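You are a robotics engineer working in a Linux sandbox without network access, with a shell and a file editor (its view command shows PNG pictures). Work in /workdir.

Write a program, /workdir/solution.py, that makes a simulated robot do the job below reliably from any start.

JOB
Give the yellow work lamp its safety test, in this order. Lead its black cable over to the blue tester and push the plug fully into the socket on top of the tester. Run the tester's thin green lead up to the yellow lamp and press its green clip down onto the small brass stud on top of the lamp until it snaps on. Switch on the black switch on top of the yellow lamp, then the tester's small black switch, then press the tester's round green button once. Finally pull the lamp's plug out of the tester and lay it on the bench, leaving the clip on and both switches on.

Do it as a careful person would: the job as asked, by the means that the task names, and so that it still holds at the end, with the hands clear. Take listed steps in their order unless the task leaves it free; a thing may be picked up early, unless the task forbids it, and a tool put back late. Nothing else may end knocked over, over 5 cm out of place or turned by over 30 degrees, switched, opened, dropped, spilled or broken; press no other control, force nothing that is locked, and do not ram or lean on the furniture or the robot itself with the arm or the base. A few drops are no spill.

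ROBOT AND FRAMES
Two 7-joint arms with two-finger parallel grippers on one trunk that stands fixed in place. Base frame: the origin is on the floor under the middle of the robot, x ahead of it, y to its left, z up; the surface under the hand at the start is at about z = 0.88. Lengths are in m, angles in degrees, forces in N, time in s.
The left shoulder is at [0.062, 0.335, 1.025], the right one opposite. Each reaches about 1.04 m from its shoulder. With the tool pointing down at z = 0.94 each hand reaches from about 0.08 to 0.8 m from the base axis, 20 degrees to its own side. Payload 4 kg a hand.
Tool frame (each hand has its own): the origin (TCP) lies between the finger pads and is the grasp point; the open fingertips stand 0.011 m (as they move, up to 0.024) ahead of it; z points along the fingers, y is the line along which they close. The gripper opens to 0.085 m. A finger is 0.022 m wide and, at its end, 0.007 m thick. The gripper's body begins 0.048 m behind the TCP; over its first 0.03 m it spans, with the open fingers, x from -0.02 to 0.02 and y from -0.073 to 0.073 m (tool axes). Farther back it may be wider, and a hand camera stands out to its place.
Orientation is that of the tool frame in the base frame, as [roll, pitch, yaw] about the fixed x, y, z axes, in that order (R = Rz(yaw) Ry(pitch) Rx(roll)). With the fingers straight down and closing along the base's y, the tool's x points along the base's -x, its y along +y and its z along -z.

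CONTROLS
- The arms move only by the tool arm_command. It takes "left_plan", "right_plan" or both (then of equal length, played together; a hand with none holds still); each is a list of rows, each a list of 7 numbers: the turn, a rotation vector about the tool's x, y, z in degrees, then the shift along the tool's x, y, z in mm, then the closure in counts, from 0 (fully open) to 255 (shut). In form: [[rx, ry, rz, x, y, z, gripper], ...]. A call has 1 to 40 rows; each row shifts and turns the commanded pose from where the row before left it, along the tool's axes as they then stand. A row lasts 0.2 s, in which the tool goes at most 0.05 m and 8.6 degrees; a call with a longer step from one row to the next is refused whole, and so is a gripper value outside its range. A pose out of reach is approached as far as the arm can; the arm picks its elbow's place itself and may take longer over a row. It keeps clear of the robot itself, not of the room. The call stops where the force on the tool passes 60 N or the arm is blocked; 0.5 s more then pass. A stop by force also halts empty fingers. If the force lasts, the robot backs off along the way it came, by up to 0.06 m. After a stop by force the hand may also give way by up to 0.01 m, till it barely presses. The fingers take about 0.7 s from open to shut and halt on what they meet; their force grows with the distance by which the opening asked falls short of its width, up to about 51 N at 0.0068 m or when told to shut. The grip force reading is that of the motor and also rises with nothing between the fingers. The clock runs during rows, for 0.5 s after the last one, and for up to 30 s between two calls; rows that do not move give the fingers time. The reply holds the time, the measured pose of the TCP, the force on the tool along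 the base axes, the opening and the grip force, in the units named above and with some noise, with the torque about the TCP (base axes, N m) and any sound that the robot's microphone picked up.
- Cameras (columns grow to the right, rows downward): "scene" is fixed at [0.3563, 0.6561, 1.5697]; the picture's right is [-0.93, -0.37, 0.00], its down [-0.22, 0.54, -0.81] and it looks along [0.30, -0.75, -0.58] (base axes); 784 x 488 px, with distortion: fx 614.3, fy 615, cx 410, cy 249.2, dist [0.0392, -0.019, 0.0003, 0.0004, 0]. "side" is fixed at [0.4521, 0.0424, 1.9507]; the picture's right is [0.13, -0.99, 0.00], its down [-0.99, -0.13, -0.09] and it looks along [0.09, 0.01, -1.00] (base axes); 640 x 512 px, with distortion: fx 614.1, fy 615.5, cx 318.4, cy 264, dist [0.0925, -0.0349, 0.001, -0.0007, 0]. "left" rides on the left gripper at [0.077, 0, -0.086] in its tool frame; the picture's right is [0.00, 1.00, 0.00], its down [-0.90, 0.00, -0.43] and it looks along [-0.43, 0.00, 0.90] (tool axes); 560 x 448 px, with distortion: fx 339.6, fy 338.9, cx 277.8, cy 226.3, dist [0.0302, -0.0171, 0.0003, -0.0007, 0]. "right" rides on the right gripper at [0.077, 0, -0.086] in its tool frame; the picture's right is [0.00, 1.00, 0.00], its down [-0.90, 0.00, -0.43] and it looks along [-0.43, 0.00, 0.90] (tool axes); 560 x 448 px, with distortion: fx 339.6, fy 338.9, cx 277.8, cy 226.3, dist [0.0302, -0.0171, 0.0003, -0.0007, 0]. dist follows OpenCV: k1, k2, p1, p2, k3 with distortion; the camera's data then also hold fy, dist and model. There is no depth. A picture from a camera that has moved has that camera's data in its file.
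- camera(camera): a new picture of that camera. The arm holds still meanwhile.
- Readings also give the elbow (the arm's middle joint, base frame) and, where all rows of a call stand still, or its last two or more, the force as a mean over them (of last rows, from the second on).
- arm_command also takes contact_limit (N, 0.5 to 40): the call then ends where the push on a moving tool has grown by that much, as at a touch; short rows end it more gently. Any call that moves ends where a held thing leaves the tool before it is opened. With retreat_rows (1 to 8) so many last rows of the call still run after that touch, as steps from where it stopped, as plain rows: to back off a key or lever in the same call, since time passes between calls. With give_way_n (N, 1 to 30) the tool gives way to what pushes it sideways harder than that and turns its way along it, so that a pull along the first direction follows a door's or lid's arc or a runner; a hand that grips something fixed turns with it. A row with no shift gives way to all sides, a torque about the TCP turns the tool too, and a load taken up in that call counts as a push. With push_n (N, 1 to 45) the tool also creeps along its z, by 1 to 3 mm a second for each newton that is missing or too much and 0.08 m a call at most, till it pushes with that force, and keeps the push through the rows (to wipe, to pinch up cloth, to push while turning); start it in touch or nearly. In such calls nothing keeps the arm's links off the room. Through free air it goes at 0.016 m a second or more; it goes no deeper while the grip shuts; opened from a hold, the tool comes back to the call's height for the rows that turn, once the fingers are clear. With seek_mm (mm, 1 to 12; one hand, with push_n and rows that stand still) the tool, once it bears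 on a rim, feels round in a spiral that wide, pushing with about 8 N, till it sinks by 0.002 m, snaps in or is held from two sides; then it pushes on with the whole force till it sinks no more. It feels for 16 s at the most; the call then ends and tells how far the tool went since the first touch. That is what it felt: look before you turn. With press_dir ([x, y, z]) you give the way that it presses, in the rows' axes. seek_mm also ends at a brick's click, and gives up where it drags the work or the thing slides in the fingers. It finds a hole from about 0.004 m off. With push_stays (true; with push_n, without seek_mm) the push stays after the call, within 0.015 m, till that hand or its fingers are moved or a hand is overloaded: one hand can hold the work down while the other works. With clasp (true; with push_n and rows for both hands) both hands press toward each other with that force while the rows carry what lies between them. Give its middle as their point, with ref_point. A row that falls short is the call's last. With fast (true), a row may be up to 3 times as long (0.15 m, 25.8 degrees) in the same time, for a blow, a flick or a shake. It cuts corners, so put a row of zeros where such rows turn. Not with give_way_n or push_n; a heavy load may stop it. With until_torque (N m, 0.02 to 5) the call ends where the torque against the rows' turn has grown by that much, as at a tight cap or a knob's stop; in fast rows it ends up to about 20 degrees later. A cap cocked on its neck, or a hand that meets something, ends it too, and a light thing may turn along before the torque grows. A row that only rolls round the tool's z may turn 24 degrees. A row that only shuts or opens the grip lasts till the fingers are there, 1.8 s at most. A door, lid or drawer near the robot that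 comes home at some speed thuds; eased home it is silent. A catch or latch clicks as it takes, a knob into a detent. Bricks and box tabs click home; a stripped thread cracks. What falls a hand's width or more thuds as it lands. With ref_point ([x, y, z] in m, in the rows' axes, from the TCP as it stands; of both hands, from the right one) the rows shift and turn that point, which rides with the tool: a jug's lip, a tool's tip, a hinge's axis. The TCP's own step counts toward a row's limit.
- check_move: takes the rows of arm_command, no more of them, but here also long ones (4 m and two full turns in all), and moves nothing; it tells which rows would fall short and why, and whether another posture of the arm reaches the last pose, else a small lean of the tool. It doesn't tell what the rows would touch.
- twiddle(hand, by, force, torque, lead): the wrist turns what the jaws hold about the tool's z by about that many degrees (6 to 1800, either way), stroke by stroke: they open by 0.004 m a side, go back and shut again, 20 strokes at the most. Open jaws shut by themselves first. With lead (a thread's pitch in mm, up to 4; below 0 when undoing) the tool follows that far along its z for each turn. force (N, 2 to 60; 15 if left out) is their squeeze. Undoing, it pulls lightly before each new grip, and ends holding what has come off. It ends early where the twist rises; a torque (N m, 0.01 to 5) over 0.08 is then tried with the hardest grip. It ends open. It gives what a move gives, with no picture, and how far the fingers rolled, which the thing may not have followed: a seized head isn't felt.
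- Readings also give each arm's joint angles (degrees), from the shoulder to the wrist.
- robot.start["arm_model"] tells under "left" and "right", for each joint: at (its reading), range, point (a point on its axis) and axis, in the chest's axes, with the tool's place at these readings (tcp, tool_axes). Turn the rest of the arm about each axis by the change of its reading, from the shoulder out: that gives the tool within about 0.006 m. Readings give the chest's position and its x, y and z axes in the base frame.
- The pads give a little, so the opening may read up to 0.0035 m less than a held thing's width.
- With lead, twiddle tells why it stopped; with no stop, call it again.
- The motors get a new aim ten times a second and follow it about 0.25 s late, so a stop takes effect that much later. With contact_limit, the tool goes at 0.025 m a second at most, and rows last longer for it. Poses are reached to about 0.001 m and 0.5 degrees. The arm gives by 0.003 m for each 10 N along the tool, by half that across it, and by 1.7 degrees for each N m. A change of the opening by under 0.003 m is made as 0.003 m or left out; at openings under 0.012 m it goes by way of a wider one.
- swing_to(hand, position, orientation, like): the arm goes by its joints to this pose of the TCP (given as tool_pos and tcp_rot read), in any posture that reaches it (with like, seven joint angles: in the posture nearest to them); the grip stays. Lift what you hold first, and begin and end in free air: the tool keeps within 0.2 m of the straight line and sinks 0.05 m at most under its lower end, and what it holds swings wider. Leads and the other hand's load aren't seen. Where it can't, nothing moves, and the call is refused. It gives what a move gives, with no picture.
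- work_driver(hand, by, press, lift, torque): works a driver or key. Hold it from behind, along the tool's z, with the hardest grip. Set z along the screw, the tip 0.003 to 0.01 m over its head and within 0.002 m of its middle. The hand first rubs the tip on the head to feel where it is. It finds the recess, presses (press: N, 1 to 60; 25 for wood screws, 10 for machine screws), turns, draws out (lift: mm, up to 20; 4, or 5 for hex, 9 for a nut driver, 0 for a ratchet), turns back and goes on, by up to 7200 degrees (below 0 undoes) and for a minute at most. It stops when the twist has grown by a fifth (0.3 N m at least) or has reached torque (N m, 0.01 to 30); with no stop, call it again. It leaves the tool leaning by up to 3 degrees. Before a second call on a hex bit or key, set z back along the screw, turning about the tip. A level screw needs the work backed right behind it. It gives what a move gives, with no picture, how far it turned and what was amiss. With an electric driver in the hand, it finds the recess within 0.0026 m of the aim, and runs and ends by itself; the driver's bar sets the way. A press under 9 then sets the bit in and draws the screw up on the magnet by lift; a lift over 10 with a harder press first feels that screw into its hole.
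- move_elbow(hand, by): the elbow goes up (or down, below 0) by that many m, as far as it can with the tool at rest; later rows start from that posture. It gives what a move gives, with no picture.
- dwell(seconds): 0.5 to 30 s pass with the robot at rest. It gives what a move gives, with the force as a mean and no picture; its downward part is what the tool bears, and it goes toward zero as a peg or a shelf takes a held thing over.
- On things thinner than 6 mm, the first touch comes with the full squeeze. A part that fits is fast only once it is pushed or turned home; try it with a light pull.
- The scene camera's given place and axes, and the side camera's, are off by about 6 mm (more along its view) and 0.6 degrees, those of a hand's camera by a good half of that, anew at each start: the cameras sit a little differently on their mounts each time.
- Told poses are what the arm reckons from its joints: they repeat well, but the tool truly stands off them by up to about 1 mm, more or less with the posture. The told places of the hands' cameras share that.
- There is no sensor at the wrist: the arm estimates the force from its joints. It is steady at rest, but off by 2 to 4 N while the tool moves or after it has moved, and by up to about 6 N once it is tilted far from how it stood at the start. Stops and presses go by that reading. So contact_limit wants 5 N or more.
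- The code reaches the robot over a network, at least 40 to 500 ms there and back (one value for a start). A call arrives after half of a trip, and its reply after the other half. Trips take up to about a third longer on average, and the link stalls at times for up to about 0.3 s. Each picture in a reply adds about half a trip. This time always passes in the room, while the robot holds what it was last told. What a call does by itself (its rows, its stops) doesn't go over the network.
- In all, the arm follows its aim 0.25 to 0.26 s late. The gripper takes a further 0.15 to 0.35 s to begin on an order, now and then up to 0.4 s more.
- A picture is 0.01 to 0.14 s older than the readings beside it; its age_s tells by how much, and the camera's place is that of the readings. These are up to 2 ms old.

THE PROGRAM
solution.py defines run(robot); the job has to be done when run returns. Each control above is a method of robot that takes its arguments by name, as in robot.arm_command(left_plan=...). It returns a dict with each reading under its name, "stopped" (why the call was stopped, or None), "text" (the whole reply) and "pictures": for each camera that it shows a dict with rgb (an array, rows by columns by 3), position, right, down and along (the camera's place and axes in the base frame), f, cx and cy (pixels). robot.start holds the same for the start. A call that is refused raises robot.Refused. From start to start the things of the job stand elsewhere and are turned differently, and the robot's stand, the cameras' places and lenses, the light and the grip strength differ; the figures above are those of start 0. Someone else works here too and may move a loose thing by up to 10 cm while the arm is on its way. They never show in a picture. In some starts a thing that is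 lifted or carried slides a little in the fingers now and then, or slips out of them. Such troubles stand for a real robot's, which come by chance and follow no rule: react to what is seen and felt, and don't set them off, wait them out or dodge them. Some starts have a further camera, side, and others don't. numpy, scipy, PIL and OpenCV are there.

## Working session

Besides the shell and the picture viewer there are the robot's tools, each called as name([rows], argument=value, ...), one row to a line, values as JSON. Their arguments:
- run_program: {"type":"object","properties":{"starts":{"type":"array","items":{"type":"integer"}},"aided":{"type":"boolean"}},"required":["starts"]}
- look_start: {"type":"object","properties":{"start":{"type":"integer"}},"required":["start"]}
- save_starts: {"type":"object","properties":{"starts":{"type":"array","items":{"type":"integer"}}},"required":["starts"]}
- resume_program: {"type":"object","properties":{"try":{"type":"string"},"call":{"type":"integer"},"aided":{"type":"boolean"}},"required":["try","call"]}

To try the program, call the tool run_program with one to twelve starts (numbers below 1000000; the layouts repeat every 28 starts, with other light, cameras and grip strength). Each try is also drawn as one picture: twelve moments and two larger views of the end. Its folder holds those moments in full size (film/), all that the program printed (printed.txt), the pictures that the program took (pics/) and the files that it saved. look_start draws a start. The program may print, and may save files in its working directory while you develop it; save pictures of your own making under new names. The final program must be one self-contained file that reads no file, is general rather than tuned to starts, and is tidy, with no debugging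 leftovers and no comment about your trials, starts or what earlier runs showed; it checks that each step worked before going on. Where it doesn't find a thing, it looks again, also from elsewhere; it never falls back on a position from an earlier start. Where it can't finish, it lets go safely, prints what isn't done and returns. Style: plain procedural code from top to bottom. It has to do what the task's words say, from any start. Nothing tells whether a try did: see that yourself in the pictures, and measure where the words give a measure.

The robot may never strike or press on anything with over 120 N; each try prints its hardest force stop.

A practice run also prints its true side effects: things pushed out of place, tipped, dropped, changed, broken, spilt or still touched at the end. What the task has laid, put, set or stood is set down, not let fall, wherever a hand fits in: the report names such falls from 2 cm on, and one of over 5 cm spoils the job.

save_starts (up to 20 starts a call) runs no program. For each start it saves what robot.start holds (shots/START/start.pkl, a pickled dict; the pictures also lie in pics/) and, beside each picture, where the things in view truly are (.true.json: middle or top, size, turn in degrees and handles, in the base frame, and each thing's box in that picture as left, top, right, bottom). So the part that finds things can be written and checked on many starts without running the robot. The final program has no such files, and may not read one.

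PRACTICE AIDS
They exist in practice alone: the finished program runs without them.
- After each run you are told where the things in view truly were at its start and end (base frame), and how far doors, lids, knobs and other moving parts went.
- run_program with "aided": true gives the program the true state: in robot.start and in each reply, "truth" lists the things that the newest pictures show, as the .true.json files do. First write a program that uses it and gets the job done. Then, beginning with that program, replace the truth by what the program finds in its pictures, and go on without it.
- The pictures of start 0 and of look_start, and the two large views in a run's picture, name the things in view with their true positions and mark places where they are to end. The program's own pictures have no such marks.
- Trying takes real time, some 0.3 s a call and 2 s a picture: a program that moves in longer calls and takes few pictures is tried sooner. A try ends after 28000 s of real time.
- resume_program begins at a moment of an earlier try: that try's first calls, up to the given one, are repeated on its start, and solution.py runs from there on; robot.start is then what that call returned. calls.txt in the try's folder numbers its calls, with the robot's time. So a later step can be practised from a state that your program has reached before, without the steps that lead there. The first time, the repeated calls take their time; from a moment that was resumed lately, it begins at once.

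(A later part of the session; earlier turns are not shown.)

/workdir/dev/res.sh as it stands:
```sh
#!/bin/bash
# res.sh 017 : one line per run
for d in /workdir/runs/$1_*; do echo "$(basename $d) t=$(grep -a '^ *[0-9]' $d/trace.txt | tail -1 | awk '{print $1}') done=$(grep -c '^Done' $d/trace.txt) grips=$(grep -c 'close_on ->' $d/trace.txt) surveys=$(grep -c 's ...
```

run_program(starts=[71,75,76,67,63,72,60,56,57,58], aided=true)

```text
start 71: the program ran to its end; ended at 672 s after 253 calls; force stops 0; side effects: none; picture: runs/029_start71/film.png
truly, at the start (base frame, m): yellow task lamp plug middle [0.796, 0.187, 0.902], turned -40.0 degrees; test outlet on top of the appliance tester middle [0.6, -0.245, 0.958], turned 90.0 degrees; yellow task lamp middle [0.718, 0.075, 0.967], turned 167.0 degrees; yellow task lamp switch middle [0.719, 0.08, 1.06], turned to -0.0 degrees (shut 0.0, open 60.0); appliance tester power switch middle [0.565, -0.085, 0.95], turned to -0.0 degrees (shut 0.0, open 60.0); appliance tester test button middle [0.57, -0.14, 0.944], slid to -0.0 (shut 0.0, open 0.004); voltage pen switch middle [0.417, -0.383, 0.908], turned to -0.0 degrees (shut 0.0, open 60.0); voltage pen middle [0.407, -0.435, 0.891], turned 170.0 degrees; red task lamp switch middle [0.645, 0.38, 1.06], turned to -0.0 degrees (shut 0.0, open 60.0); red task lamp middle [0.65, 0.38, 0.967], turned -90.0 degrees; heat gun dial middle [0.505, -0.65, 1.095], turned to 0.0 degrees (shut 0.0, open 120.0); earth test lead middle [0.459, -0.084, 0.883]; green earth clip middle [0.52, 0.07, 0.897], turned -90.0 degrees; white flex offcut middle [0.382, -0.025, 0.883]; electrician bench second drawer middle [0.526, -0.362, 0.762], slid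 to 0.0 (shut 0.0, open 0.34); electrician bench first drawer middle [0.526, 0.159, 0.762], slid to 0.0 (shut 0.0, open 0.34)
truly, at the end (base frame, m): yellow task lamp plug middle [0.733, -0.08, 0.9], turned 85.0 degrees; test outlet on top of the appliance tester middle [0.6, -0.245, 0.958], turned 90.0 degrees; yellow task lamp middle [0.656, 0.064, 0.967], turned -165.0 degrees; yellow task lamp switch middle [0.658, 0.059, 1.06], turned to 59.9 degrees (shut 0.0, open 60.0); appliance tester power switch middle [0.575, -0.085, 0.95], turned to 60.0 degrees (shut 0.0, open 60.0); appliance tester test button middle [0.57, -0.14, 0.944], slid to -0.0 (shut 0.0, open 0.004); red task lamp switch middle [0.645, 0.38, 1.06], turned to -0.0 degrees (shut 0.0, open 60.0); heat gun dial middle [0.505, -0.65, 1.095], turned to 0.0 degrees (shut 0.0, open 120.0); voltage pen switch middle [0.417, -0.383, 0.908], turned to -0.0 degrees (shut 0.0, open 60.0); red task lamp middle [0.65, 0.38, 0.967], turned -90.0 degrees; voltage pen middle [0.407, -0.435, 0.891], turned 170.0 degrees; ceiling rose middle [0.76, 0.36, 1.467], turned -89.0 degrees; ceiling rose middle [0.76, 0.26, 1.467], turned -89.0 degrees; green earth clip middle [0.618, 0.053, 1.071], turned -31.0 degrees; ceiling rose middle [0.76, 0.16, 1.467], turned -88.0 degrees
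truly, parts that move: yellow task lamp switch turns from 0 (shut) to 60 (open) degrees: -0 at the start, -0 to 60 on the way, 59.9 at the end; appliance tester power switch turns from 0 (shut) to 60 (open) degrees: -0 at the start, -0 to 60 on the way, 60 at the end; appliance tester test button slides from 0 (shut) to 4 (open) mm: -0 at the start, -0 to 3.5 on the way, -0 at the end; voltage pen switch turns from 0 (shut) to 60 (open) degrees: -0 at the start, -0 to -0 on the way, -0 at the end; red task lamp switch turns from 0 (shut) to 60 (open) degrees: -0 at the start, -0 to -0 on the way, -0 at the end; heat gun dial turns from 0 (shut) to 120 (open) degrees: 0 at the start, 0 to 0 on the way, 0 at the end; electrician bench second drawer slides from 0 (shut) to 340 (open) mm: 0 at the start, 0 to 0 on the way, 0 at the end; electrician bench first drawer slides from 0 (shut) to 340 (open) mm: 0 at the start, 0 to 0 on the way, 0 at the end
Done: find the tester and the lamp
Done: plug the lamp into the tester
Done: snap the clip onto the stud
Done: switch the lamp on
Done: switch the tester on
Done: press the test button
Done: unplug the lamp and lay the plug on the bench
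Done: see that the clip and both switches are still on

start 75: the program ran to its end; ended at 1452 s after 524 calls; force stops 0; side effects: none; picture: runs/029_start75/film.png
truly, at the start (base frame, m): yellow task lamp plug middle [0.792, 0.241, 0.902], turned 73.0 degrees; test outlet on top of the appliance tester middle [0.55, -0.195, 0.958], turned 90.0 degrees; yellow task lamp middle [0.746, 0.103, 0.967], turned -162.0 degrees; yellow task lamp switch middle [0.744, 0.108, 1.06], turned to -0.0 degrees (shut 0.0, open 60.0); appliance tester power switch middle [0.515, -0.035, 0.95], turned to -0.0 degrees (shut 0.0, open 60.0); appliance tester test button middle [0.52, -0.09, 0.944], slid to -0.0 (shut 0.0, open 0.004); voltage pen switch middle [0.367, -0.333, 0.908], turned to -0.0 degrees (shut 0.0, open 60.0); voltage pen middle [0.357, -0.385, 0.891], turned 170.0 degrees; electrician bench second drawer middle [0.476, -0.312, 0.762], slid to 0.0 (shut 0.0, open 0.34); earth test lead middle [0.409, -0.034, 0.883]; red task lamp switch middle [0.595, 0.43, 1.06], turned to -0.0 degrees (shut 0.0, open 60.0); heat gun lead middle [0.712, -0.528, 1.041]; white flex offcut middle [0.332, 0.025, 0.883]
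truly, at the end (base frame, m): yellow task lamp plug middle [0.677, -0.092, 0.902], turned 45.0 degrees; test outlet on top of the appliance tester middle [0.55, -0.195, 0.958], turned 90.0 degrees; yellow task lamp middle [0.754, 0.087, 0.967], turned -127.0 degrees; yellow task lamp switch middle [0.758, 0.084, 1.06], turned to 60.0 degrees (shut 0.0, open 60.0); appliance tester power switch middle [0.525, -0.035, 0.95], turned to 60.0 degrees (shut 0.0, open 60.0); appliance tester test button middle [0.52, -0.09, 0.944], slid to -0.0 (shut 0.0, open 0.004); red task lamp switch middle [0.595, 0.43, 1.06], turned to -0.0 degrees (shut 0.0, open 60.0); heat gun dial middle [0.455, -0.6, 1.095], turned to 0.0 degrees (shut 0.0, open 120.0); ceiling rose middle [0.71, 0.41, 1.467], turned -89.0 degrees; ceiling rose middle [0.71, 0.31, 1.467], turned -89.0 degrees; red task lamp middle [0.6, 0.43, 0.967], turned -90.0 degrees; cross screwdriver middle [0.703, -0.25, 1.465], turned -92.0 degrees; voltage pen switch middle [0.367, -0.333, 0.908], turned to -0.0 degrees (shut 0.0, open 60.0); ceiling rose middle [0.71, 0.21, 1.467], turned -88.0 degrees; voltage pen middle [0.357, -0.385, 0.891], turned 170.0 degrees; heat gun lead middle [0.712, -0.528, 1.041]
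truly, parts that move: yellow task lamp switch turns from 0 (shut) to 60 (open) degrees: -0 at the start, -0 to 60 on the way, 60 at the end; appliance tester power switch turns from 0 (shut) to 60 (open) degrees: -0 at the start, -0 to 60 on the way, 60 at the end; appliance tester test button slides from 0 (shut) to 4 (open) mm: -0 at the start, -0 to 3.6 on the way, -0 at the end; voltage pen switch turns from 0 (shut) to 60 (open) degrees: -0 at the start, -0 to -0 on the way, -0 at the end; electrician bench second drawer slides from 0 (shut) to 340 (open) mm: 0 at the start, 0 to 0 on the way, 0 at the end; red task lamp switch turns from 0 (shut) to 60 (open) degrees: -0 at the start, -0 to -0 on the way, -0 at the end; heat gun dial turns from 0 (shut) to 120 (open) degrees: 0 at the start, 0 to 0 on the way, 0 at the end; electrician bench first drawer slides from 0 (shut) to 340 (open) mm: 0 at the start, 0 to 0 on the way, 0 at the end
Done: find the tester and the lamp
Done: plug the lamp into the tester
Done: snap the clip onto the stud
Done: switch the lamp on
Done: switch the tester on
Done: press the test button
Done: unplug the lamp and lay the plug on the bench
Done: see that the clip and both switches are still on

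start 76: the program ran to its end; ended at 356 s after 162 calls; force stops 0; side effects: none; picture: runs/029_start76/film.png
truly, at the start (base frame, m): yellow task lamp plug middle [0.742, 0.139, 0.898], turned -145.0 degrees; test outlet on top of the appliance tester middle [0.55, -0.245, 0.958], turned 90.0 degrees; yellow task lamp middle [0.765, 0.007, 0.967], turned -55.0 degrees; yellow task lamp switch middle [0.761, 0.004, 1.06], turned to -0.0 degrees (shut 0.0, open 60.0); appliance tester power switch middle [0.515, -0.085, 0.95], turned to -0.0 degrees (shut 0.0, open 60.0); appliance tester test button middle [0.52, -0.14, 0.944], slid to -0.0 (shut 0.0, open 0.004); red task lamp switch middle [0.595, 0.38, 1.06], turned to -0.0 degrees (shut 0.0, open 60.0); red task lamp middle [0.6, 0.38, 0.967], turned -90.0 degrees; green earth clip middle [0.47, 0.07, 0.897], turned -90.0 degrees; earth test lead middle [0.409, -0.084, 0.883]; white flex offcut middle [0.332, -0.025, 0.883]; electrician bench first drawer middle [0.476, 0.159, 0.762], slid to 0.0 (shut 0.0, open 0.34); hank of earth sleeving middle [0.717, -0.095, 1.461], turned -90.0 degrees; cross screwdriver middle [0.703, -0.3, 1.465], turned -92.0 degrees; yellow task lamp lead middle [0.695, 0.136, 0.92]; voltage pen switch middle [0.367, -0.383, 0.908], turned to -0.0 degrees (shut 0.0, open 60.0)
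truly, at the end (base frame, m): yellow task lamp plug middle [0.697, -0.071, 0.897], turned -110.0 degrees; test outlet on top of the appliance tester middle [0.55, -0.245, 0.958], turned 90.0 degrees; yellow task lamp middle [0.764, 0.007, 0.967], turned -56.0 degrees; yellow task lamp switch middle [0.768, 0.01, 1.06], turned to 60.0 degrees (shut 0.0, open 60.0); appliance tester power switch middle [0.525, -0.085, 0.95], turned to 60.0 degrees (shut 0.0, open 60.0); appliance tester test button middle [0.52, -0.14, 0.944], slid to -0.0 (shut 0.0, open 0.004); red task lamp switch middle [0.595, 0.38, 1.06], turned to -0.0 degrees (shut 0.0, open 60.0); cross screwdriver middle [0.703, -0.3, 1.465], turned -92.0 degrees; red task lamp middle [0.6, 0.38, 0.967], turned -90.0 degrees; voltage pen switch middle [0.367, -0.383, 0.908], turned to -0.0 degrees (shut 0.0, open 60.0); voltage pen middle [0.357, -0.435, 0.891], turned 170.0 degrees; ceiling rose middle [0.71, 0.16, 1.467], turned -88.0 degrees; flat screwdriver middle [0.77, -0.3, 1.465], turned -92.0 degrees; heat gun lead middle [0.712, -0.578, 1.041]; hank of earth sleeving middle [0.717, -0.095, 1.461], turned -90.0 degrees
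truly, parts that move: yellow task lamp switch turns from 0 (shut) to 60 (open) degrees: -0 at the start, -0 to 60 on the way, 60 at the end; appliance tester power switch turns from 0 (shut) to 60 (open) degrees: -0 at the start, -0 to 60 on the way, 60 at the end; appliance tester test button slides from 0 (shut) to 4 (open) mm: -0 at the start, -0 to 3.9 on the way, -0 at the end; red task lamp switch turns from 0 (shut) to 60 (open) degrees: -0 at the start, -0 to -0 on the way, -0 at the end; electrician bench first drawer slides from 0 (shut) to 340 (open) mm: 0 at the start, 0 to 0 on the way, 0 at the end; voltage pen switch turns from 0 (shut) to 60 (open) degrees: -0 at the start, -0 to -0 on the way, -0 at the end; electrician bench second drawer slides from 0 (shut) to 340 (open) mm: 0 at the start, 0 to 0 on the way, 0 at the end
Done: find the tester and the lamp
Done: plug the lamp into the tester
Done: snap the clip onto the stud
Done: switch the lamp on
Done: switch the tester on
Done: press the test button
Done: unplug the lamp and lay the plug on the bench
Done: see that the clip and both switches are still on

start 67: the program ran to its end; ended at 328 s after 147 calls; force stops 0; side effects: none; picture: runs/029_start67/film.png
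truly, at the start (base frame, m): yellow task lamp plug middle [0.918, -0.083, 0.902], turned -173.0 degrees; test outlet on top of the appliance tester middle [0.65, -0.245, 0.958], turned 90.0 degrees; yellow task lamp middle [0.882, 0.081, 0.967], turned 83.0 degrees; yellow task lamp switch middle [0.887, 0.081, 1.06], turned to -0.0 degrees (shut 0.0, open 60.0); appliance tester power switch middle [0.615, -0.085, 0.95], turned to -0.0 degrees (shut 0.0, open 60.0); appliance tester test button middle [0.62, -0.14, 0.944], slid to -0.0 (shut 0.0, open 0.004); red task lamp switch middle [0.695, 0.38, 1.06], turned to -0.0 degrees (shut 0.0, open 60.0); red task lamp middle [0.7, 0.38, 0.967], turned -90.0 degrees; green earth clip middle [0.57, 0.07, 0.897], turned -90.0 degrees; white flex offcut middle [0.432, -0.025, 0.883]; earth test lead middle [0.509, -0.084, 0.883]; voltage pen switch middle [0.467, -0.382, 0.908], turned to -0.0 degrees (shut 0.0, open 60.0)
truly, at the end (base frame, m): yellow task lamp plug middle [0.84, -0.094, 0.9], turned -103.0 degrees; test outlet on top of the appliance tester middle [0.65, -0.245, 0.958], turned 90.0 degrees; yellow task lamp middle [0.883, 0.081, 0.967], turned 95.0 degrees; yellow task lamp switch middle [0.878, 0.081, 1.06], turned to 59.9 degrees (shut 0.0, open 60.0); appliance tester power switch middle [0.625, -0.085, 0.95], turned to 60.0 degrees (shut 0.0, open 60.0); appliance tester test button middle [0.62, -0.14, 0.944], slid to -0.0 (shut 0.0, open 0.004); red task lamp switch middle [0.695, 0.38, 1.06], turned to -0.0 degrees (shut 0.0, open 60.0); voltage pen switch middle [0.467, -0.382, 0.908], turned to -0.0 degrees (shut 0.0, open 60.0); voltage pen middle [0.458, -0.435, 0.891], turned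 170.0 degrees; red task lamp middle [0.7, 0.38, 0.967], turned -90.0 degrees; cross screwdriver middle [0.803, -0.3, 1.465], turned -92.0 degrees
truly, parts that move: yellow task lamp switch turns from 0 (shut) to 60 (open) degrees: -0 at the start, -0 to 59.9 on the way, 59.9 at the end; appliance tester power switch turns from 0 (shut) to 60 (open) degrees: -0 at the start, -0 to 60 on the way, 60 at the end; appliance tester test button slides from 0 (shut) to 4 (open) mm: -0 at the start, -0 to 3.6 on the way, -0 at the end; red task lamp switch turns from 0 (shut) to 60 (open) degrees: -0 at the start, -0 to -0 on the way, -0 at the end; voltage pen switch turns from 0 (shut) to 60 (open) degrees: -0 at the start, -0 to -0 on the way, -0 at the end; electrician bench first drawer slides from 0 (shut) to 340 (open) mm: 0 at the start, 0 to 0 on the way, 0 at the end; electrician bench second drawer slides from 0 (shut) to 340 (open) mm: 0 at the start, 0 to 0 on the way, 0 at the end
Done: find the tester and the lamp
Done: plug the lamp into the tester
Done: snap the clip onto the stud
Done: switch the lamp on
Done: switch the tester on
Done: press the test button
Done: unplug the lamp and lay the plug on the bench
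Done: see that the clip and both switches are still on

start 63: the program ran to its end; ended at 639 s after 339 calls; force stops 0; side effects: none; picture: runs/029_start63/film.png
truly, at the start (base frame, m): yellow task lamp plug middle [0.822, 0.161, 0.902], turned -116.0 degrees; test outlet on top of the appliance tester middle [0.55, -0.195, 0.958], turned 90.0 degrees; yellow task lamp middle [0.55, 0.272, 0.967], turned 169.0 degrees; yellow task lamp switch middle [0.551, 0.277, 1.06], turned to -0.0 degrees (shut 0.0, open 60.0); appliance tester power switch middle [0.515, -0.035, 0.95], turned to -0.0 degrees (shut 0.0, open 60.0); appliance tester test button middle [0.52, -0.09, 0.944], slid to -0.0 (shut 0.0, open 0.004); voltage pen switch middle [0.367, -0.333, 0.908], turned to -0.0 degrees (shut 0.0, open 60.0); voltage pen middle [0.357, -0.385, 0.891], turned 170.0 degrees; electrician bench second drawer middle [0.476, -0.312, 0.762], slid to 0.0 (shut 0.0, open 0.34); earth test lead middle [0.409, -0.034, 0.883]; heat gun lead middle [0.712, -0.528, 1.041]; green earth clip middle [0.47, 0.12, 0.897], turned -90.0 degrees; red task lamp switch middle [0.595, 0.43, 1.06], turned to -0.0 degrees (shut 0.0, open 60.0); ceiling rose middle [0.71, 0.21, 1.467], turned -88.0 degrees; white flex offcut middle [0.332, 0.025, 0.883]; ceiling rose middle [0.71, 0.31, 1.467], turned -89.0 degrees
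truly, at the end (base frame, m): yellow task lamp plug middle [0.704, 0.062, 0.898], turned 82.0 degrees; test outlet on top of the appliance tester middle [0.55, -0.195, 0.958], turned 90.0 degrees; yellow task lamp middle [0.55, 0.272, 0.967], turned 169.0 degrees; yellow task lamp switch middle [0.551, 0.277, 1.06], turned to -0.0 degrees (shut 0.0, open 60.0); appliance tester power switch middle [0.515, -0.035, 0.95], turned to -0.0 degrees (shut 0.0, open 60.0); appliance tester test button middle [0.52, -0.09, 0.944], slid to -0.0 (shut 0.0, open 0.004); red task lamp switch middle [0.595, 0.43, 1.06], turned to -0.0 degrees (shut 0.0, open 60.0); heat gun dial middle [0.455, -0.6, 1.095], turned to 0.0 degrees (shut 0.0, open 120.0); ceiling rose middle [0.71, 0.41, 1.467], turned -89.0 degrees; ceiling rose middle [0.71, 0.31, 1.467], turned -89.0 degrees; red task lamp middle [0.6, 0.43, 0.967], turned -90.0 degrees; cross screwdriver middle [0.703, -0.25, 1.465], turned -92.0 degrees; voltage pen switch middle [0.367, -0.333, 0.908], turned to -0.0 degrees (shut 0.0, open 60.0); ceiling rose middle [0.71, 0.21, 1.467], turned -88.0 degrees; voltage pen middle [0.357, -0.385, 0.891], turned 170.0 degrees; heat gun lead middle [0.712, -0.528, 1.041]
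truly, parts that move: yellow task lamp switch turns from 0 (shut) to 60 (open) degrees: -0 at the start, -0 to -0 on the way, -0 at the end; appliance tester power switch turns from 0 (shut) to 60 (open) degrees: -0 at the start, -0 to -0 on the way, -0 at the end; appliance tester test button slides from 0 (shut) to 4 (open) mm: -0 at the start, -0 to -0 on the way, -0 at the end; voltage pen switch turns from 0 (shut) to 60 (open) degrees: -0 at the start, -0 to -0 on the way, -0 at the end; electrician bench second drawer slides from 0 (shut) to 340 (open) mm: 0 at the start, 0 to 0 on the way, 0 at the end; red task lamp switch turns from 0 (shut) to 60 (open) degrees: -0 at the start, -0 to -0 on the way, -0 at the end; heat gun dial turns from 0 (shut) to 120 (open) degrees: 0 at the start, 0 to 0 on the way, 0 at the end; electrician bench first drawer slides from 0 (shut) to 340 (open) mm: 0 at the start, 0 to 0 on the way, 0 at the end
Done: find the tester and the lamp
solution.py:1479: UserWarning: Gimbal lock detected. Setting third angle to zero since it is not possible to uniquely determine all angles.
  goal = best_goal(hand, name, goals) if goals and holds(hand) else None
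Not done: plug the lamp into the tester
Not done: snap the clip onto the stud
Not done: switch the lamp on
Not done: switch the tester on
Not done: press the test button
Not done: unplug the lamp and lay the plug on the bench
Not done: see that the clip and both switches are still on

start 72: the program ran to its end; ended at 330 s after 137 calls; force stops 0; side effects: none; picture: runs/029_start72/film.png
truly, at the start (base frame, m): yellow task lamp plug middle [0.748, 0.105, 0.902], turned 11.0 degrees; test outlet on top of the appliance tester middle [0.65, -0.195, 0.958], turned 90.0 degrees; yellow task lamp middle [0.867, 0.073, 0.967], turned 110.0 degrees; yellow task lamp switch middle [0.872, 0.075, 1.06], turned to -0.0 degrees (shut 0.0, open 60.0); appliance tester power switch middle [0.615, -0.035, 0.95], turned to -0.0 degrees (shut 0.0, open 60.0); appliance tester test button middle [0.62, -0.09, 0.944], slid to -0.0 (shut 0.0, open 0.004); white flex offcut middle [0.432, 0.025, 0.883]; voltage pen switch middle [0.467, -0.333, 0.908], turned to -0.0 degrees (shut 0.0, open 60.0); earth test lead middle [0.509, -0.034, 0.883]; green earth clip middle [0.57, 0.12, 0.897], turned -90.0 degrees
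truly, at the end (base frame, m): yellow task lamp plug middle [0.79, -0.074, 0.91], turned 90.0 degrees; test outlet on top of the appliance tester middle [0.65, -0.195, 0.958], turned 90.0 degrees; yellow task lamp middle [0.869, 0.075, 0.967], turned 122.0 degrees; yellow task lamp switch middle [0.864, 0.072, 1.06], turned to 60.0 degrees (shut 0.0, open 60.0); appliance tester power switch middle [0.625, -0.035, 0.95], turned to 60.0 degrees (shut 0.0, open 60.0); appliance tester test button middle [0.62, -0.09, 0.944], slid to -0.0 (shut 0.0, open 0.004); heat gun dial middle [0.555, -0.6, 1.095], turned to 0.0 degrees (shut 0.0, open 120.0); red task lamp switch middle [0.695, 0.43, 1.06], turned to -0.0 degrees (shut 0.0, open 60.0); voltage pen switch middle [0.467, -0.333, 0.908], turned to -0.0 degrees (shut 0.0, open 60.0); voltage pen middle [0.457, -0.385, 0.891], turned 170.0 degrees; red task lamp middle [0.7, 0.43, 0.967], turned -90.0 degrees; cross screwdriver middle [0.803, -0.25, 1.465], turned -92.0 degrees
truly, parts that move: yellow task lamp switch turns from 0 (shut) to 60 (open) degrees: -0 at the start, -0 to 60 on the way, 60 at the end; appliance tester power switch turns from 0 (shut) to 60 (open) degrees: -0 at the start, -0 to 60 on the way, 60 at the end; appliance tester test button slides from 0 (shut) to 4 (open) mm: -0 at the start, -0 to 3.5 on the way, -0 at the end; voltage pen switch turns from 0 (shut) to 60 (open) degrees: -0 at the start, -0 to -0 on the way, -0 at the end; red task lamp switch turns from 0 (shut) to 60 (open) degrees: -0 at the start, -0 to -0 on the way, -0 at the end; electrician bench first drawer slides from 0 (shut) to 340 (open) mm: 0 at the start, 0 to 0 on the way, 0 at the end; electrician bench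 second drawer slides from 0 (shut) to 340 (open) mm: 0 at the start, 0 to 0 on the way, 0 at the end; heat gun dial turns from 0 (shut) to 120 (open) degrees: 0 at the start, 0 to 0 on the way, 0 at the end
Done: find the tester and the lamp
Done: plug the lamp into the tester
Done: snap the clip onto the stud
Done: switch the lamp on
Done: switch the tester on
Done: press the test button
Done: unplug the lamp and lay the plug on the bench
Done: see that the clip and both switches are still on

start 60: the program ran to its end; ended at 292 s after 149 calls; force stops 0; side effects: none; picture: runs/029_start60/film.png
truly, at the start (base frame, m): yellow task lamp plug middle [0.752, 0.047, 0.902], turned 173.0 degrees; test outlet on top of the appliance tester middle [0.55, -0.145, 0.958], turned 90.0 degrees; yellow task lamp middle [0.614, 0.165, 0.967], turned -173.0 degrees; yellow task lamp switch middle [0.613, 0.17, 1.06], turned to -0.0 degrees (shut 0.0, open 60.0); appliance tester power switch middle [0.515, 0.015, 0.95], turned to -0.0 degrees (shut 0.0, open 60.0); appliance tester test button middle [0.52, -0.04, 0.944], slid to -0.0 (shut 0.0, open 0.004); voltage pen switch middle [0.367, -0.283, 0.908], turned to -0.0 degrees (shut 0.0, open 60.0); voltage pen middle [0.357, -0.335, 0.891], turned 170.0 degrees; heat gun lead middle [0.712, -0.478, 1.041]; electrician bench second drawer middle [0.476, -0.262, 0.762], slid to 0.0 (shut 0.0, open 0.34); green earth clip middle [0.47, 0.17, 0.897], turned -90.0 degrees; white flex offcut middle [0.332, 0.075, 0.883]; hank of earth sleeving middle [0.717, 0.125, 1.461], turned -90.0 degrees; earth test lead middle [0.409, 0.016, 0.883]
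truly, at the end (base frame, m): yellow task lamp plug middle [0.74, -0.042, 0.904], turned 133.0 degrees; test outlet on top of the appliance tester middle [0.55, -0.145, 0.958], turned 90.0 degrees; yellow task lamp middle [0.64, 0.138, 0.967], turned -173.0 degrees; yellow task lamp switch middle [0.641, 0.133, 1.06], turned to 60.0 degrees (shut 0.0, open 60.0); appliance tester power switch middle [0.525, 0.015, 0.95], turned to 60.0 degrees (shut 0.0, open 60.0); appliance tester test button middle [0.52, -0.04, 0.944], slid to -0.0 (shut 0.0, open 0.004); heat gun dial middle [0.455, -0.55, 1.095], turned to 0.0 degrees (shut 0.0, open 120.0); red task lamp switch middle [0.595, 0.48, 1.06], turned to -0.0 degrees (shut 0.0, open 60.0); green earth clip middle [0.601, 0.133, 1.071], turned -91.0 degrees; red task lamp middle [0.6, 0.48, 0.967], turned -90.0 degrees; voltage pen switch middle [0.367, -0.283, 0.908], turned to -0.0 degrees (shut 0.0, open 60.0); cross screwdriver middle [0.703, -0.2, 1.465], turned -92.0 degrees; voltage pen middle [0.357, -0.335, 0.891], turned 170.0 degrees; heat gun lead middle [0.712, -0.478, 1.041]; hank of earth sleeving middle [0.717, 0.125, 1.461], turned -90.0 degrees; flat screwdriver middle [0.77, -0.2, 1.465], turned -92.0 degrees
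truly, parts that move: yellow task lamp switch turns from 0 (shut) to 60 (open) degrees: -0 at the start, -0 to 60 on the way, 60 at the end; appliance tester power switch turns from 0 (shut) to 60 (open) degrees: -0 at the start, -0 to 60 on the way, 60 at the end; appliance tester test button slides from 0 (shut) to 4 (open) mm: -0 at the start, -0 to 3.4 on the way, -0 at the end; voltage pen switch turns from 0 (shut) to 60 (open) degrees: -0 at the start, -0 to -0 on the way, -0 at the end; electrician bench second drawer slides from 0 (shut) to 340 (open) mm: 0 at the start, 0 to 0 on the way, 0 at the end; red task lamp switch turns from 0 (shut) to 60 (open) degrees: -0 at the start, -0 to -0 on the way, -0 at the end; electrician bench first drawer slides from 0 (shut) to 340 (open) mm: 0 at the start, 0 to 0 on the way, 0 at the end; heat gun dial turns from 0 (shut) to 120 (open) degrees: 0 at the start, 0 to 0 on the way, 0 at the end
Done: find the tester and the lamp
Done: plug the lamp into the tester
Done: snap the clip onto the stud
Done: switch the lamp on
Done: switch the tester on
Done: press the test button
Done: unplug the lamp and lay the plug on the bench
Done: see that the clip and both switches are still on

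start 56: the program ran to its end; ended at 252 s after 131 calls; force stops 0; side effects: none; picture: runs/029_start56/film.png
truly, at the start (base frame, m): yellow task lamp plug middle [0.871, 0.069, 0.902], turned 174.0 degrees; test outlet on top of the appliance tester middle [0.6, -0.195, 0.958], turned 90.0 degrees; yellow task lamp middle [0.613, 0.248, 0.967], turned 11.0 degrees; yellow task lamp switch middle [0.614, 0.243, 1.06], turned to -0.0 degrees (shut 0.0, open 60.0); appliance tester power switch middle [0.565, -0.035, 0.95], turned to -0.0 degrees (shut 0.0, open 60.0); appliance tester test button middle [0.57, -0.09, 0.944], slid to -0.0 (shut 0.0, open 0.004); voltage pen switch middle [0.417, -0.333, 0.908], turned to -0.0 degrees (shut 0.0, open 60.0); voltage pen middle [0.407, -0.385, 0.891], turned 170.0 degrees; earth test lead middle [0.459, -0.034, 0.883]; electrician bench second drawer middle [0.526, -0.312, 0.762], slid to 0.0 (shut 0.0, open 0.34); white flex offcut middle [0.382, 0.025, 0.883]; green earth clip middle [0.52, 0.12, 0.897], turned -90.0 degrees; heat gun lead middle [0.762, -0.528, 1.041]
truly, at the end (base frame, m): yellow task lamp plug middle [0.752, -0.025, 0.902], turned 128.0 degrees; test outlet on top of the appliance tester middle [0.6, -0.195, 0.958], turned 90.0 degrees; yellow task lamp middle [0.613, 0.248, 0.967], turned 11.0 degrees; yellow task lamp switch middle [0.612, 0.253, 1.06], turned to 60.0 degrees (shut 0.0, open 60.0); appliance tester power switch middle [0.575, -0.035, 0.95], turned to 60.0 degrees (shut 0.0, open 60.0); appliance tester test button middle [0.57, -0.09, 0.944], slid to -0.0 (shut 0.0, open 0.004); heat gun dial middle [0.505, -0.6, 1.095], turned to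 0.0 degrees (shut 0.0, open 120.0); red task lamp switch middle [0.645, 0.43, 1.06], turned to -0.0 degrees (shut 0.0, open 60.0); green earth clip middle [0.652, 0.255, 1.071], turned -11.0 degrees; voltage pen switch middle [0.417, -0.333, 0.908], turned to -0.0 degrees (shut 0.0, open 60.0); voltage pen middle [0.407, -0.385, 0.891], turned 170.0 degrees; red task lamp middle [0.65, 0.43, 0.967], turned -90.0 degrees; cross screwdriver middle [0.753, -0.25, 1.465], turned -92.0 degrees; ceiling rose middle [0.76, 0.21, 1.467], turned -88.0 degrees; earth test lead middle [0.487, 0.117, 0.915]; heat gun lead middle [0.762, -0.528, 1.041]
truly, parts that move: yellow task lamp switch turns from 0 (shut) to 60 (open) degrees: -0 at the start, -0 to 60 on the way, 60 at the end; appliance tester power switch turns from 0 (shut) to 60 (open) degrees: -0 at the start, -0 to 60 on the way, 60 at the end; appliance tester test button slides from 0 (shut) to 4 (open) mm: -0 at the start, -0 to 2.6 on the way, -0 at the end; voltage pen switch turns from 0 (shut) to 60 (open) degrees: -0 at the start, -0 to -0 on the way, -0 at the end; electrician bench second drawer slides from 0 (shut) to 340 (open) mm: 0 at the start, 0 to 0 on the way, 0 at the end; red task lamp switch turns from 0 (shut) to 60 (open) degrees: -0 at the start, -0 to -0 on the way, -0 at the end; electrician bench first drawer slides from 0 (shut) to 340 (open) mm: 0 at the start, 0 to 0 on the way, 0 at the end; heat gun dial turns from 0 (shut) to 120 (open) degrees: 0 at the start, 0 to 0 on the way, 0 at the end
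Done: find the tester and the lamp
Done: plug the lamp into the tester
Done: snap the clip onto the stud
Done: switch the lamp on
Done: switch the tester on
Done: press the test button
Done: unplug the lamp and lay the plug on the bench
Done: see that the clip and both switches are still on

start 57: the program ran to its end; ended at 317 s after 136 calls; force stops 0; side effects: none; picture: runs/029_start57/film.png
truly, at the start (base frame, m): yellow task lamp plug middle [0.926, 0.038, 0.902], turned -175.0 degrees; test outlet on top of the appliance tester middle [0.65, -0.195, 0.958], turned 90.0 degrees; yellow task lamp middle [0.545, 0.397, 0.967], turned 105.0 degrees; yellow task lamp switch middle [0.55, 0.398, 1.06], turned to -0.0 degrees (shut 0.0, open 60.0); appliance tester power switch middle [0.615, -0.035, 0.95], turned to -0.0 degrees (shut 0.0, open 60.0); appliance tester test button middle [0.62, -0.09, 0.944], slid to -0.0 (shut 0.0, open 0.004); voltage pen switch middle [0.467, -0.333, 0.908], turned to -0.0 degrees (shut 0.0, open 60.0); voltage pen middle [0.457, -0.385, 0.891], turned 170.0 degrees; heat gun dial middle [0.555, -0.6, 1.095], turned to 0.0 degrees (shut 0.0, open 120.0); earth test lead middle [0.509, -0.034, 0.883]; electrician bench second drawer middle [0.576, -0.312, 0.762], slid to 0.0 (shut 0.0, open 0.34); white flex offcut middle [0.432, 0.025, 0.883]
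truly, at the end (base frame, m): yellow task lamp plug middle [0.839, -0.084, 0.902], turned 121.0 degrees; test outlet on top of the appliance tester middle [0.65, -0.195, 0.958], turned 90.0 degrees; yellow task lamp middle [0.549, 0.398, 0.967], turned 109.0 degrees; yellow task lamp switch middle [0.544, 0.396, 1.06], turned to 60.0 degrees (shut 0.0, open 60.0); appliance tester power switch middle [0.625, -0.035, 0.95], turned to 60.0 degrees (shut 0.0, open 60.0); appliance tester test button middle [0.62, -0.09, 0.944], slid to -0.0 (shut 0.0, open 0.004); green earth clip middle [0.536, 0.436, 1.071], turned -47.0 degrees; heat gun dial middle [0.555, -0.6, 1.095], turned to 0.0 degrees (shut 0.0, open 120.0); red task lamp switch middle [0.695, 0.43, 1.06], turned to -0.0 degrees (shut 0.0, open 60.0); voltage pen switch middle [0.467, -0.333, 0.908], turned to -0.0 degrees (shut 0.0, open 60.0); voltage pen middle [0.457, -0.385, 0.891], turned 170.0 degrees; earth test lead middle [0.501, 0.164, 0.917]; red task lamp middle [0.7, 0.43, 0.967], turned -90.0 degrees; ceiling rose middle [0.81, 0.31, 1.467], turned -89.0 degrees; ceiling rose middle [0.81, 0.41, 1.467], turned -89.0 degrees; cross screwdriver middle [0.803, -0.25, 1.465], turned -92.0 degrees
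truly, parts that move: yellow task lamp switch turns from 0 (shut) to 60 (open) degrees: -0 at the start, -0 to 60 on the way, 60 at the end; appliance tester power switch turns from 0 (shut) to 60 (open) degrees: -0 at the start, -0 to 60 on the way, 60 at the end; appliance tester test button slides from 0 (shut) to 4 (open) mm: -0 at the start, -0 to 2.8 on the way, -0 at the end; voltage pen switch turns from 0 (shut) to 60 (open) degrees: -0 at the start, -0 to -0 on the way, -0 at the end; heat gun dial turns from 0 (shut) to 120 (open) degrees: 0 at the start, 0 to 0 on the way, 0 at the end; electrician bench second drawer slides from 0 (shut) to 340 (open) mm: 0 at the start, 0 to 0 on the way, 0 at the end; red task lamp switch turns from 0 (shut) to 60 (open) degrees: -0 at the start, -0 to -0 on the way, -0 at the end; electrician bench first drawer slides from 0 (shut) to 340 (open) mm: 0 at the start, 0 to 0 on the way, 0 at the end
Done: find the tester and the lamp
Done: plug the lamp into the tester
Done: snap the clip onto the stud
Done: switch the lamp on
Done: switch the tester on
Done: press the test button
Done: unplug the lamp and lay the plug on the bench
Done: see that the clip and both switches are still on

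start 58: the program ran to its end; ended at 262 s after 128 calls; force stops 0; side effects: none; picture: runs/029_start58/film.png
truly, at the start (base frame, m): yellow task lamp plug middle [0.744, 0.128, 0.902], turned 169.0 degrees; test outlet on top of the appliance tester middle [0.55, -0.195, 0.958], turned 90.0 degrees; yellow task lamp middle [0.548, 0.254, 0.967], turned -26.0 degrees; yellow task lamp switch middle [0.546, 0.25, 1.06], turned to -0.0 degrees (shut 0.0, open 60.0); appliance tester power switch middle [0.515, -0.035, 0.95], turned to -0.0 degrees (shut 0.0, open 60.0); appliance tester test button middle [0.52, -0.09, 0.944], slid to -0.0 (shut 0.0, open 0.004); voltage pen switch middle [0.367, -0.333, 0.908], turned to -0.0 degrees (shut 0.0, open 60.0); voltage pen middle [0.357, -0.385, 0.891], turned 170.0 degrees; electrician bench second drawer middle [0.476, -0.312, 0.762], slid to 0.0 (shut 0.0, open 0.34); earth test lead middle [0.409, -0.034, 0.883]; heat gun lead middle [0.712, -0.528, 1.041]; red task lamp switch middle [0.595, 0.43, 1.06], turned to -0.0 degrees (shut 0.0, open 60.0); green earth clip middle [0.47, 0.12, 0.897], turned -90.0 degrees; ceiling rose middle [0.71, 0.21, 1.467], turned -88.0 degrees; white flex offcut middle [0.332, 0.025, 0.883]; ceiling rose middle [0.71, 0.31, 1.467], turned -89.0 degrees
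truly, at the end (base frame, m): yellow task lamp plug middle [0.712, -0.083, 0.902], turned 149.0 degrees; test outlet on top of the appliance tester middle [0.55, -0.195, 0.958], turned 90.0 degrees; yellow task lamp middle [0.548, 0.253, 0.967], turned -27.0 degrees; yellow task lamp switch middle [0.55, 0.257, 1.06], turned to 60.0 degrees (shut 0.0, open 60.0); appliance tester power switch middle [0.525, -0.035, 0.95], turned to 60.0 degrees (shut 0.0, open 60.0); appliance tester test button middle [0.52, -0.09, 0.944], slid to -0.0 (shut 0.0, open 0.004); red task lamp switch middle [0.595, 0.43, 1.06], turned to -0.0 degrees (shut 0.0, open 60.0); green earth clip middle [0.583, 0.235, 1.071], turned -49.0 degrees; heat gun dial middle [0.455, -0.6, 1.095], turned to 0.0 degrees (shut 0.0, open 120.0); ceiling rose middle [0.71, 0.41, 1.467], turned -89.0 degrees; ceiling rose middle [0.71, 0.31, 1.467], turned -89.0 degrees; red task lamp middle [0.6, 0.43, 0.967], turned -90.0 degrees; cross screwdriver middle [0.703, -0.25, 1.465], turned -92.0 degrees; voltage pen switch middle [0.367, -0.333, 0.908], turned to -0.0 degrees (shut 0.0, open 60.0); ceiling rose middle [0.71, 0.21, 1.467], turned -88.0 degrees; voltage pen middle [0.357, -0.385, 0.891], turned 170.0 degrees
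truly, parts that move: yellow task lamp switch turns from 0 (shut) to 60 (open) degrees: -0 at the start, -0 to 60 on the way, 60 at the end; appliance tester power switch turns from 0 (shut) to 60 (open) degrees: -0 at the start, -0 to 60 on the way, 60 at the end; appliance tester test button slides from 0 (shut) to 4 (open) mm: -0 at the start, -0 to 2.8 on the way, -0 at the end; voltage pen switch turns from 0 (shut) to 60 (open) degrees: -0 at the start, -0 to -0 on the way, -0 at the end; electrician bench second drawer slides from 0 (shut) to 340 (open) mm: 0 at the start, 0 to 0 on the way, 0 at the end; red task lamp switch turns from 0 (shut) to 60 (open) degrees: -0 at the start, -0 to -0 on the way, -0 at the end; heat gun dial turns from 0 (shut) to 120 (open) degrees: 0 at the start, 0 to 0 on the way, 0 at the end; electrician bench first drawer slides from 0 (shut) to 340 (open) mm: 0 at the start, 0 to 0 on the way, 0 at the end
Done: find the tester and the lamp
Done: plug the lamp into the tester
Done: snap the clip onto the stud
Done: switch the lamp on
Done: switch the tester on
Done: press the test button
Done: unplug the lamp and lay the plug on the bench
Done: see that the clip and both switches are still on
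```

```bash
cd /workdir; dev/res.sh 029; grep -a "close_on\|take_hold ->\|find_loose ->\|insert_plug ->\|push_plug_home ->\|lay_down\|pic .*plug" runs/029_start63/trace.txt | sed -e 's/, /,/g; s/  */ /g; s/lamp \[.*//' | cut -c1-150 | awk '{k=$0; sub(/^ *[0-9.]* #[0-9]* pic [a-z]* /,"",k); if(k!=p) print; p=k}' | head -90
```

```text
029_start56 t=251.7 done=8 grips=3 surveys=1 levers=2 stops=1 
029_start57 t=317.0 done=8 grips=3 surveys=1 levers=2 stops=0 
029_start58 t=262.4 done=8 grips=3 surveys=1 levers=2 stops=0 
029_start60 t=292.3 done=8 grips=4 surveys=1 levers=2 stops=0 
029_start63 t=639.2 done=1 grips=10 surveys=7 levers=0 stops=1 
029_start67 t=327.7 done=8 grips=3 surveys=1 levers=2 stops=0 
029_start71 t=671.5 done=8 grips=4 surveys=4 levers=2 stops=0 
029_start72 t=329.6 done=8 grips=3 surveys=1 levers=2 stops=1 
029_start75 t=1451.6 done=8 grips=7 surveys=9 levers=2 stops=1 
029_start76 t=356.1 done=8 grips=4 surveys=1 levers=2 stops=0 
 41.3 #21 pic left plug [0.822,0.161,0.902] y-116.0 t0 
 45.5 find_loose -> True cpu 3.4
 53.9 close_on left plug [[-0.0,-10.8,12.8] [180.0,-40.0,90.0]] 0.036
 53.9 #27 pic left plug [0.822,0.161,0.902] y-116.0 t0 
 58.7 close_on -> True
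 58.7 take_hold -> left cpu 2.0
 73.0 #35 pic right plug [0.549,-0.194,1.024] y-90.0 t1 
 88.1 push_plug_home -> True
 88.1 insert_plug -> True cpu 1.9
 88.1 #45 pic left plug [0.55,-0.195,0.985] y-90.0 t1 
 115.2 #60 pic left plug [0.55,-0.195,0.981] y-90.0 t2 
 140.0 close_on right plug [[-0.0,-2.2,12.5] [180.0,-10.0,90.0]] 0.036
 140.0 #77 pic right plug [0.55,-0.195,0.981] y-90.0 t2 
 147.6 close_on -> True
 147.6 take_hold -> right cpu 2.9
 151.7 #84 pic right plug [0.551,-0.195,1.036] y-90.0 t1 
 151.7 lay_down right plug
 163.4 lay_down -> None cpu 0.7
 165.2 #91 pic right plug [0.704,-0.051,0.901] y-106.0 t58 
 169.3 find_loose -> True cpu 5.4
 176.3 #96 pic right plug [0.704,-0.051,0.901] y-106.0 t58 
 183.8 find_loose -> True cpu 5.6
 200.1 close_on left plug [[4.6,-35.0,18.3] [-165.0,0.0,90.0]] 0.010
 200.1 #104 pic left plug [0.704,-0.051,0.901] y-106.0 t58 
 207.0 close_on -> False
 207.0 take_hold -> None cpu 2.6
 215.8 #111 pic right plug [0.704,-0.055,0.9] y-108.0 t63 
 218.5 find_loose -> True cpu 5.8
 230.0 close_on right plug [[14.6,-41.1,9.4] [118.5,9.8,-107.5]] 0.010
 230.0 #115 pic right plug [0.704,-0.055,0.9] y-108.0 t63 
 234.9 close_on -> True
 234.9 take_hold -> right cpu 1.6
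 236.6 insert_plug -> False
 236.6 lay_down right plug
 247.9 lay_down -> None cpu 0.6
 259.0 #129 pic scene plug [0.709,-0.016,0.901] y70.0 t90 
 284.0 find_loose -> True cpu 7.4
 315.8 close_on left plug [[25.3,-0.0,-14.6] [-0.0,-60.0,-0.0]] 0.040
 315.8 #153 pic left plug [0.709,-0.016,0.901] y70.0 t90 
 323.9 close_on -> False
 323.9 take_hold -> None cpu 2.3
 332.8 #161 pic right plug [0.709,-0.016,0.901] y70.0 t90 
 335.3 find_loose -> True cpu 3.3
 350.5 close_on left plug [[28.7,-0.0,-5.1] [0.0,-80.0,-0.0]] 0.040
 350.5 #168 pic left plug [0.709,-0.016,0.901] y70.0 t90 
 358.1 close_on -> True
 358.1 take_hold -> left cpu 1.9
 359.9 insert_plug -> False
 359.9 lay_down left plug
 370.3 lay_down -> None
 375.1 #180 pic scene plug [0.704,0.062,0.898] y79.0 t90 
 399.7 find_loose -> True cpu 6.3
 414.3 close_on left plug [[28.7,-0.0,-5.1] [0.0,-80.0,-0.0]] 0.040
 414.3 #204 pic left plug [0.704,0.062,0.898] y79.0 t90 
 422.6 close_on -> True
 422.6 take_hold -> left cpu 1.8
 424.4 insert_plug -> False
 424.4 lay_down left plug
 436.3 lay_down -> None cpu 1.2
 451.2 #218 pic scene plug [0.703,0.062,0.898] y79.0 t90 
 471.2 find_loose -> True cpu 3.3
 478.6 close_on left plug [[27.4,-0.0,-10.0] [0.0,-70.0,-0.0]] 0.040
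 478.6 #239 pic left plug [0.703,0.062,0.898] y79.0 t90 
 485.6 close_on -> True
 485.6 take_hold -> left cpu 1.4
 487.3 insert_plug -> False
 487.3 lay_down left plug
 498.5 lay_down -> None
 508.0 #254 pic scene plug [0.711,0.07,0.899] y70.0 t90 
 529.2 find_loose -> True cpu 2.8
 536.2 close_on left plug [[27.4,-0.0,-10.0] [0.0,-70.0,-0.0]] 0.040
 536.2 #276 pic left plug [0.711,0.07,0.899] y70.0 t90 
 543.0 close_on -> True
 543.0 take_hold -> left cpu 1.2
 544.8 insert_plug -> False
 544.8 lay_down left plug
 555.5 lay_down -> None cpu 0.5
 562.2 #289 pic scene plug [0.71,0.07,0.898] y68.0 t90 
 583.9 find_loose -> True cpu 2.1
 589.1 close_on left plug [[28.7,-0.0,-5.1] [0.0,-80.0,-0.0]] 0.040
 589.1 #310 pic left plug [0.71,0.07,0.898] y68.0 t90 
 596.5 close_on -> True
 596.5 take_hold -> left cpu 1.1
 598.3 insert_plug -> False
 598.3 lay_down left plug
 608.9 lay_down -> None
 616.6 #323 pic scene plug [0.704,0.062,0.898] y82.0 t90 
```

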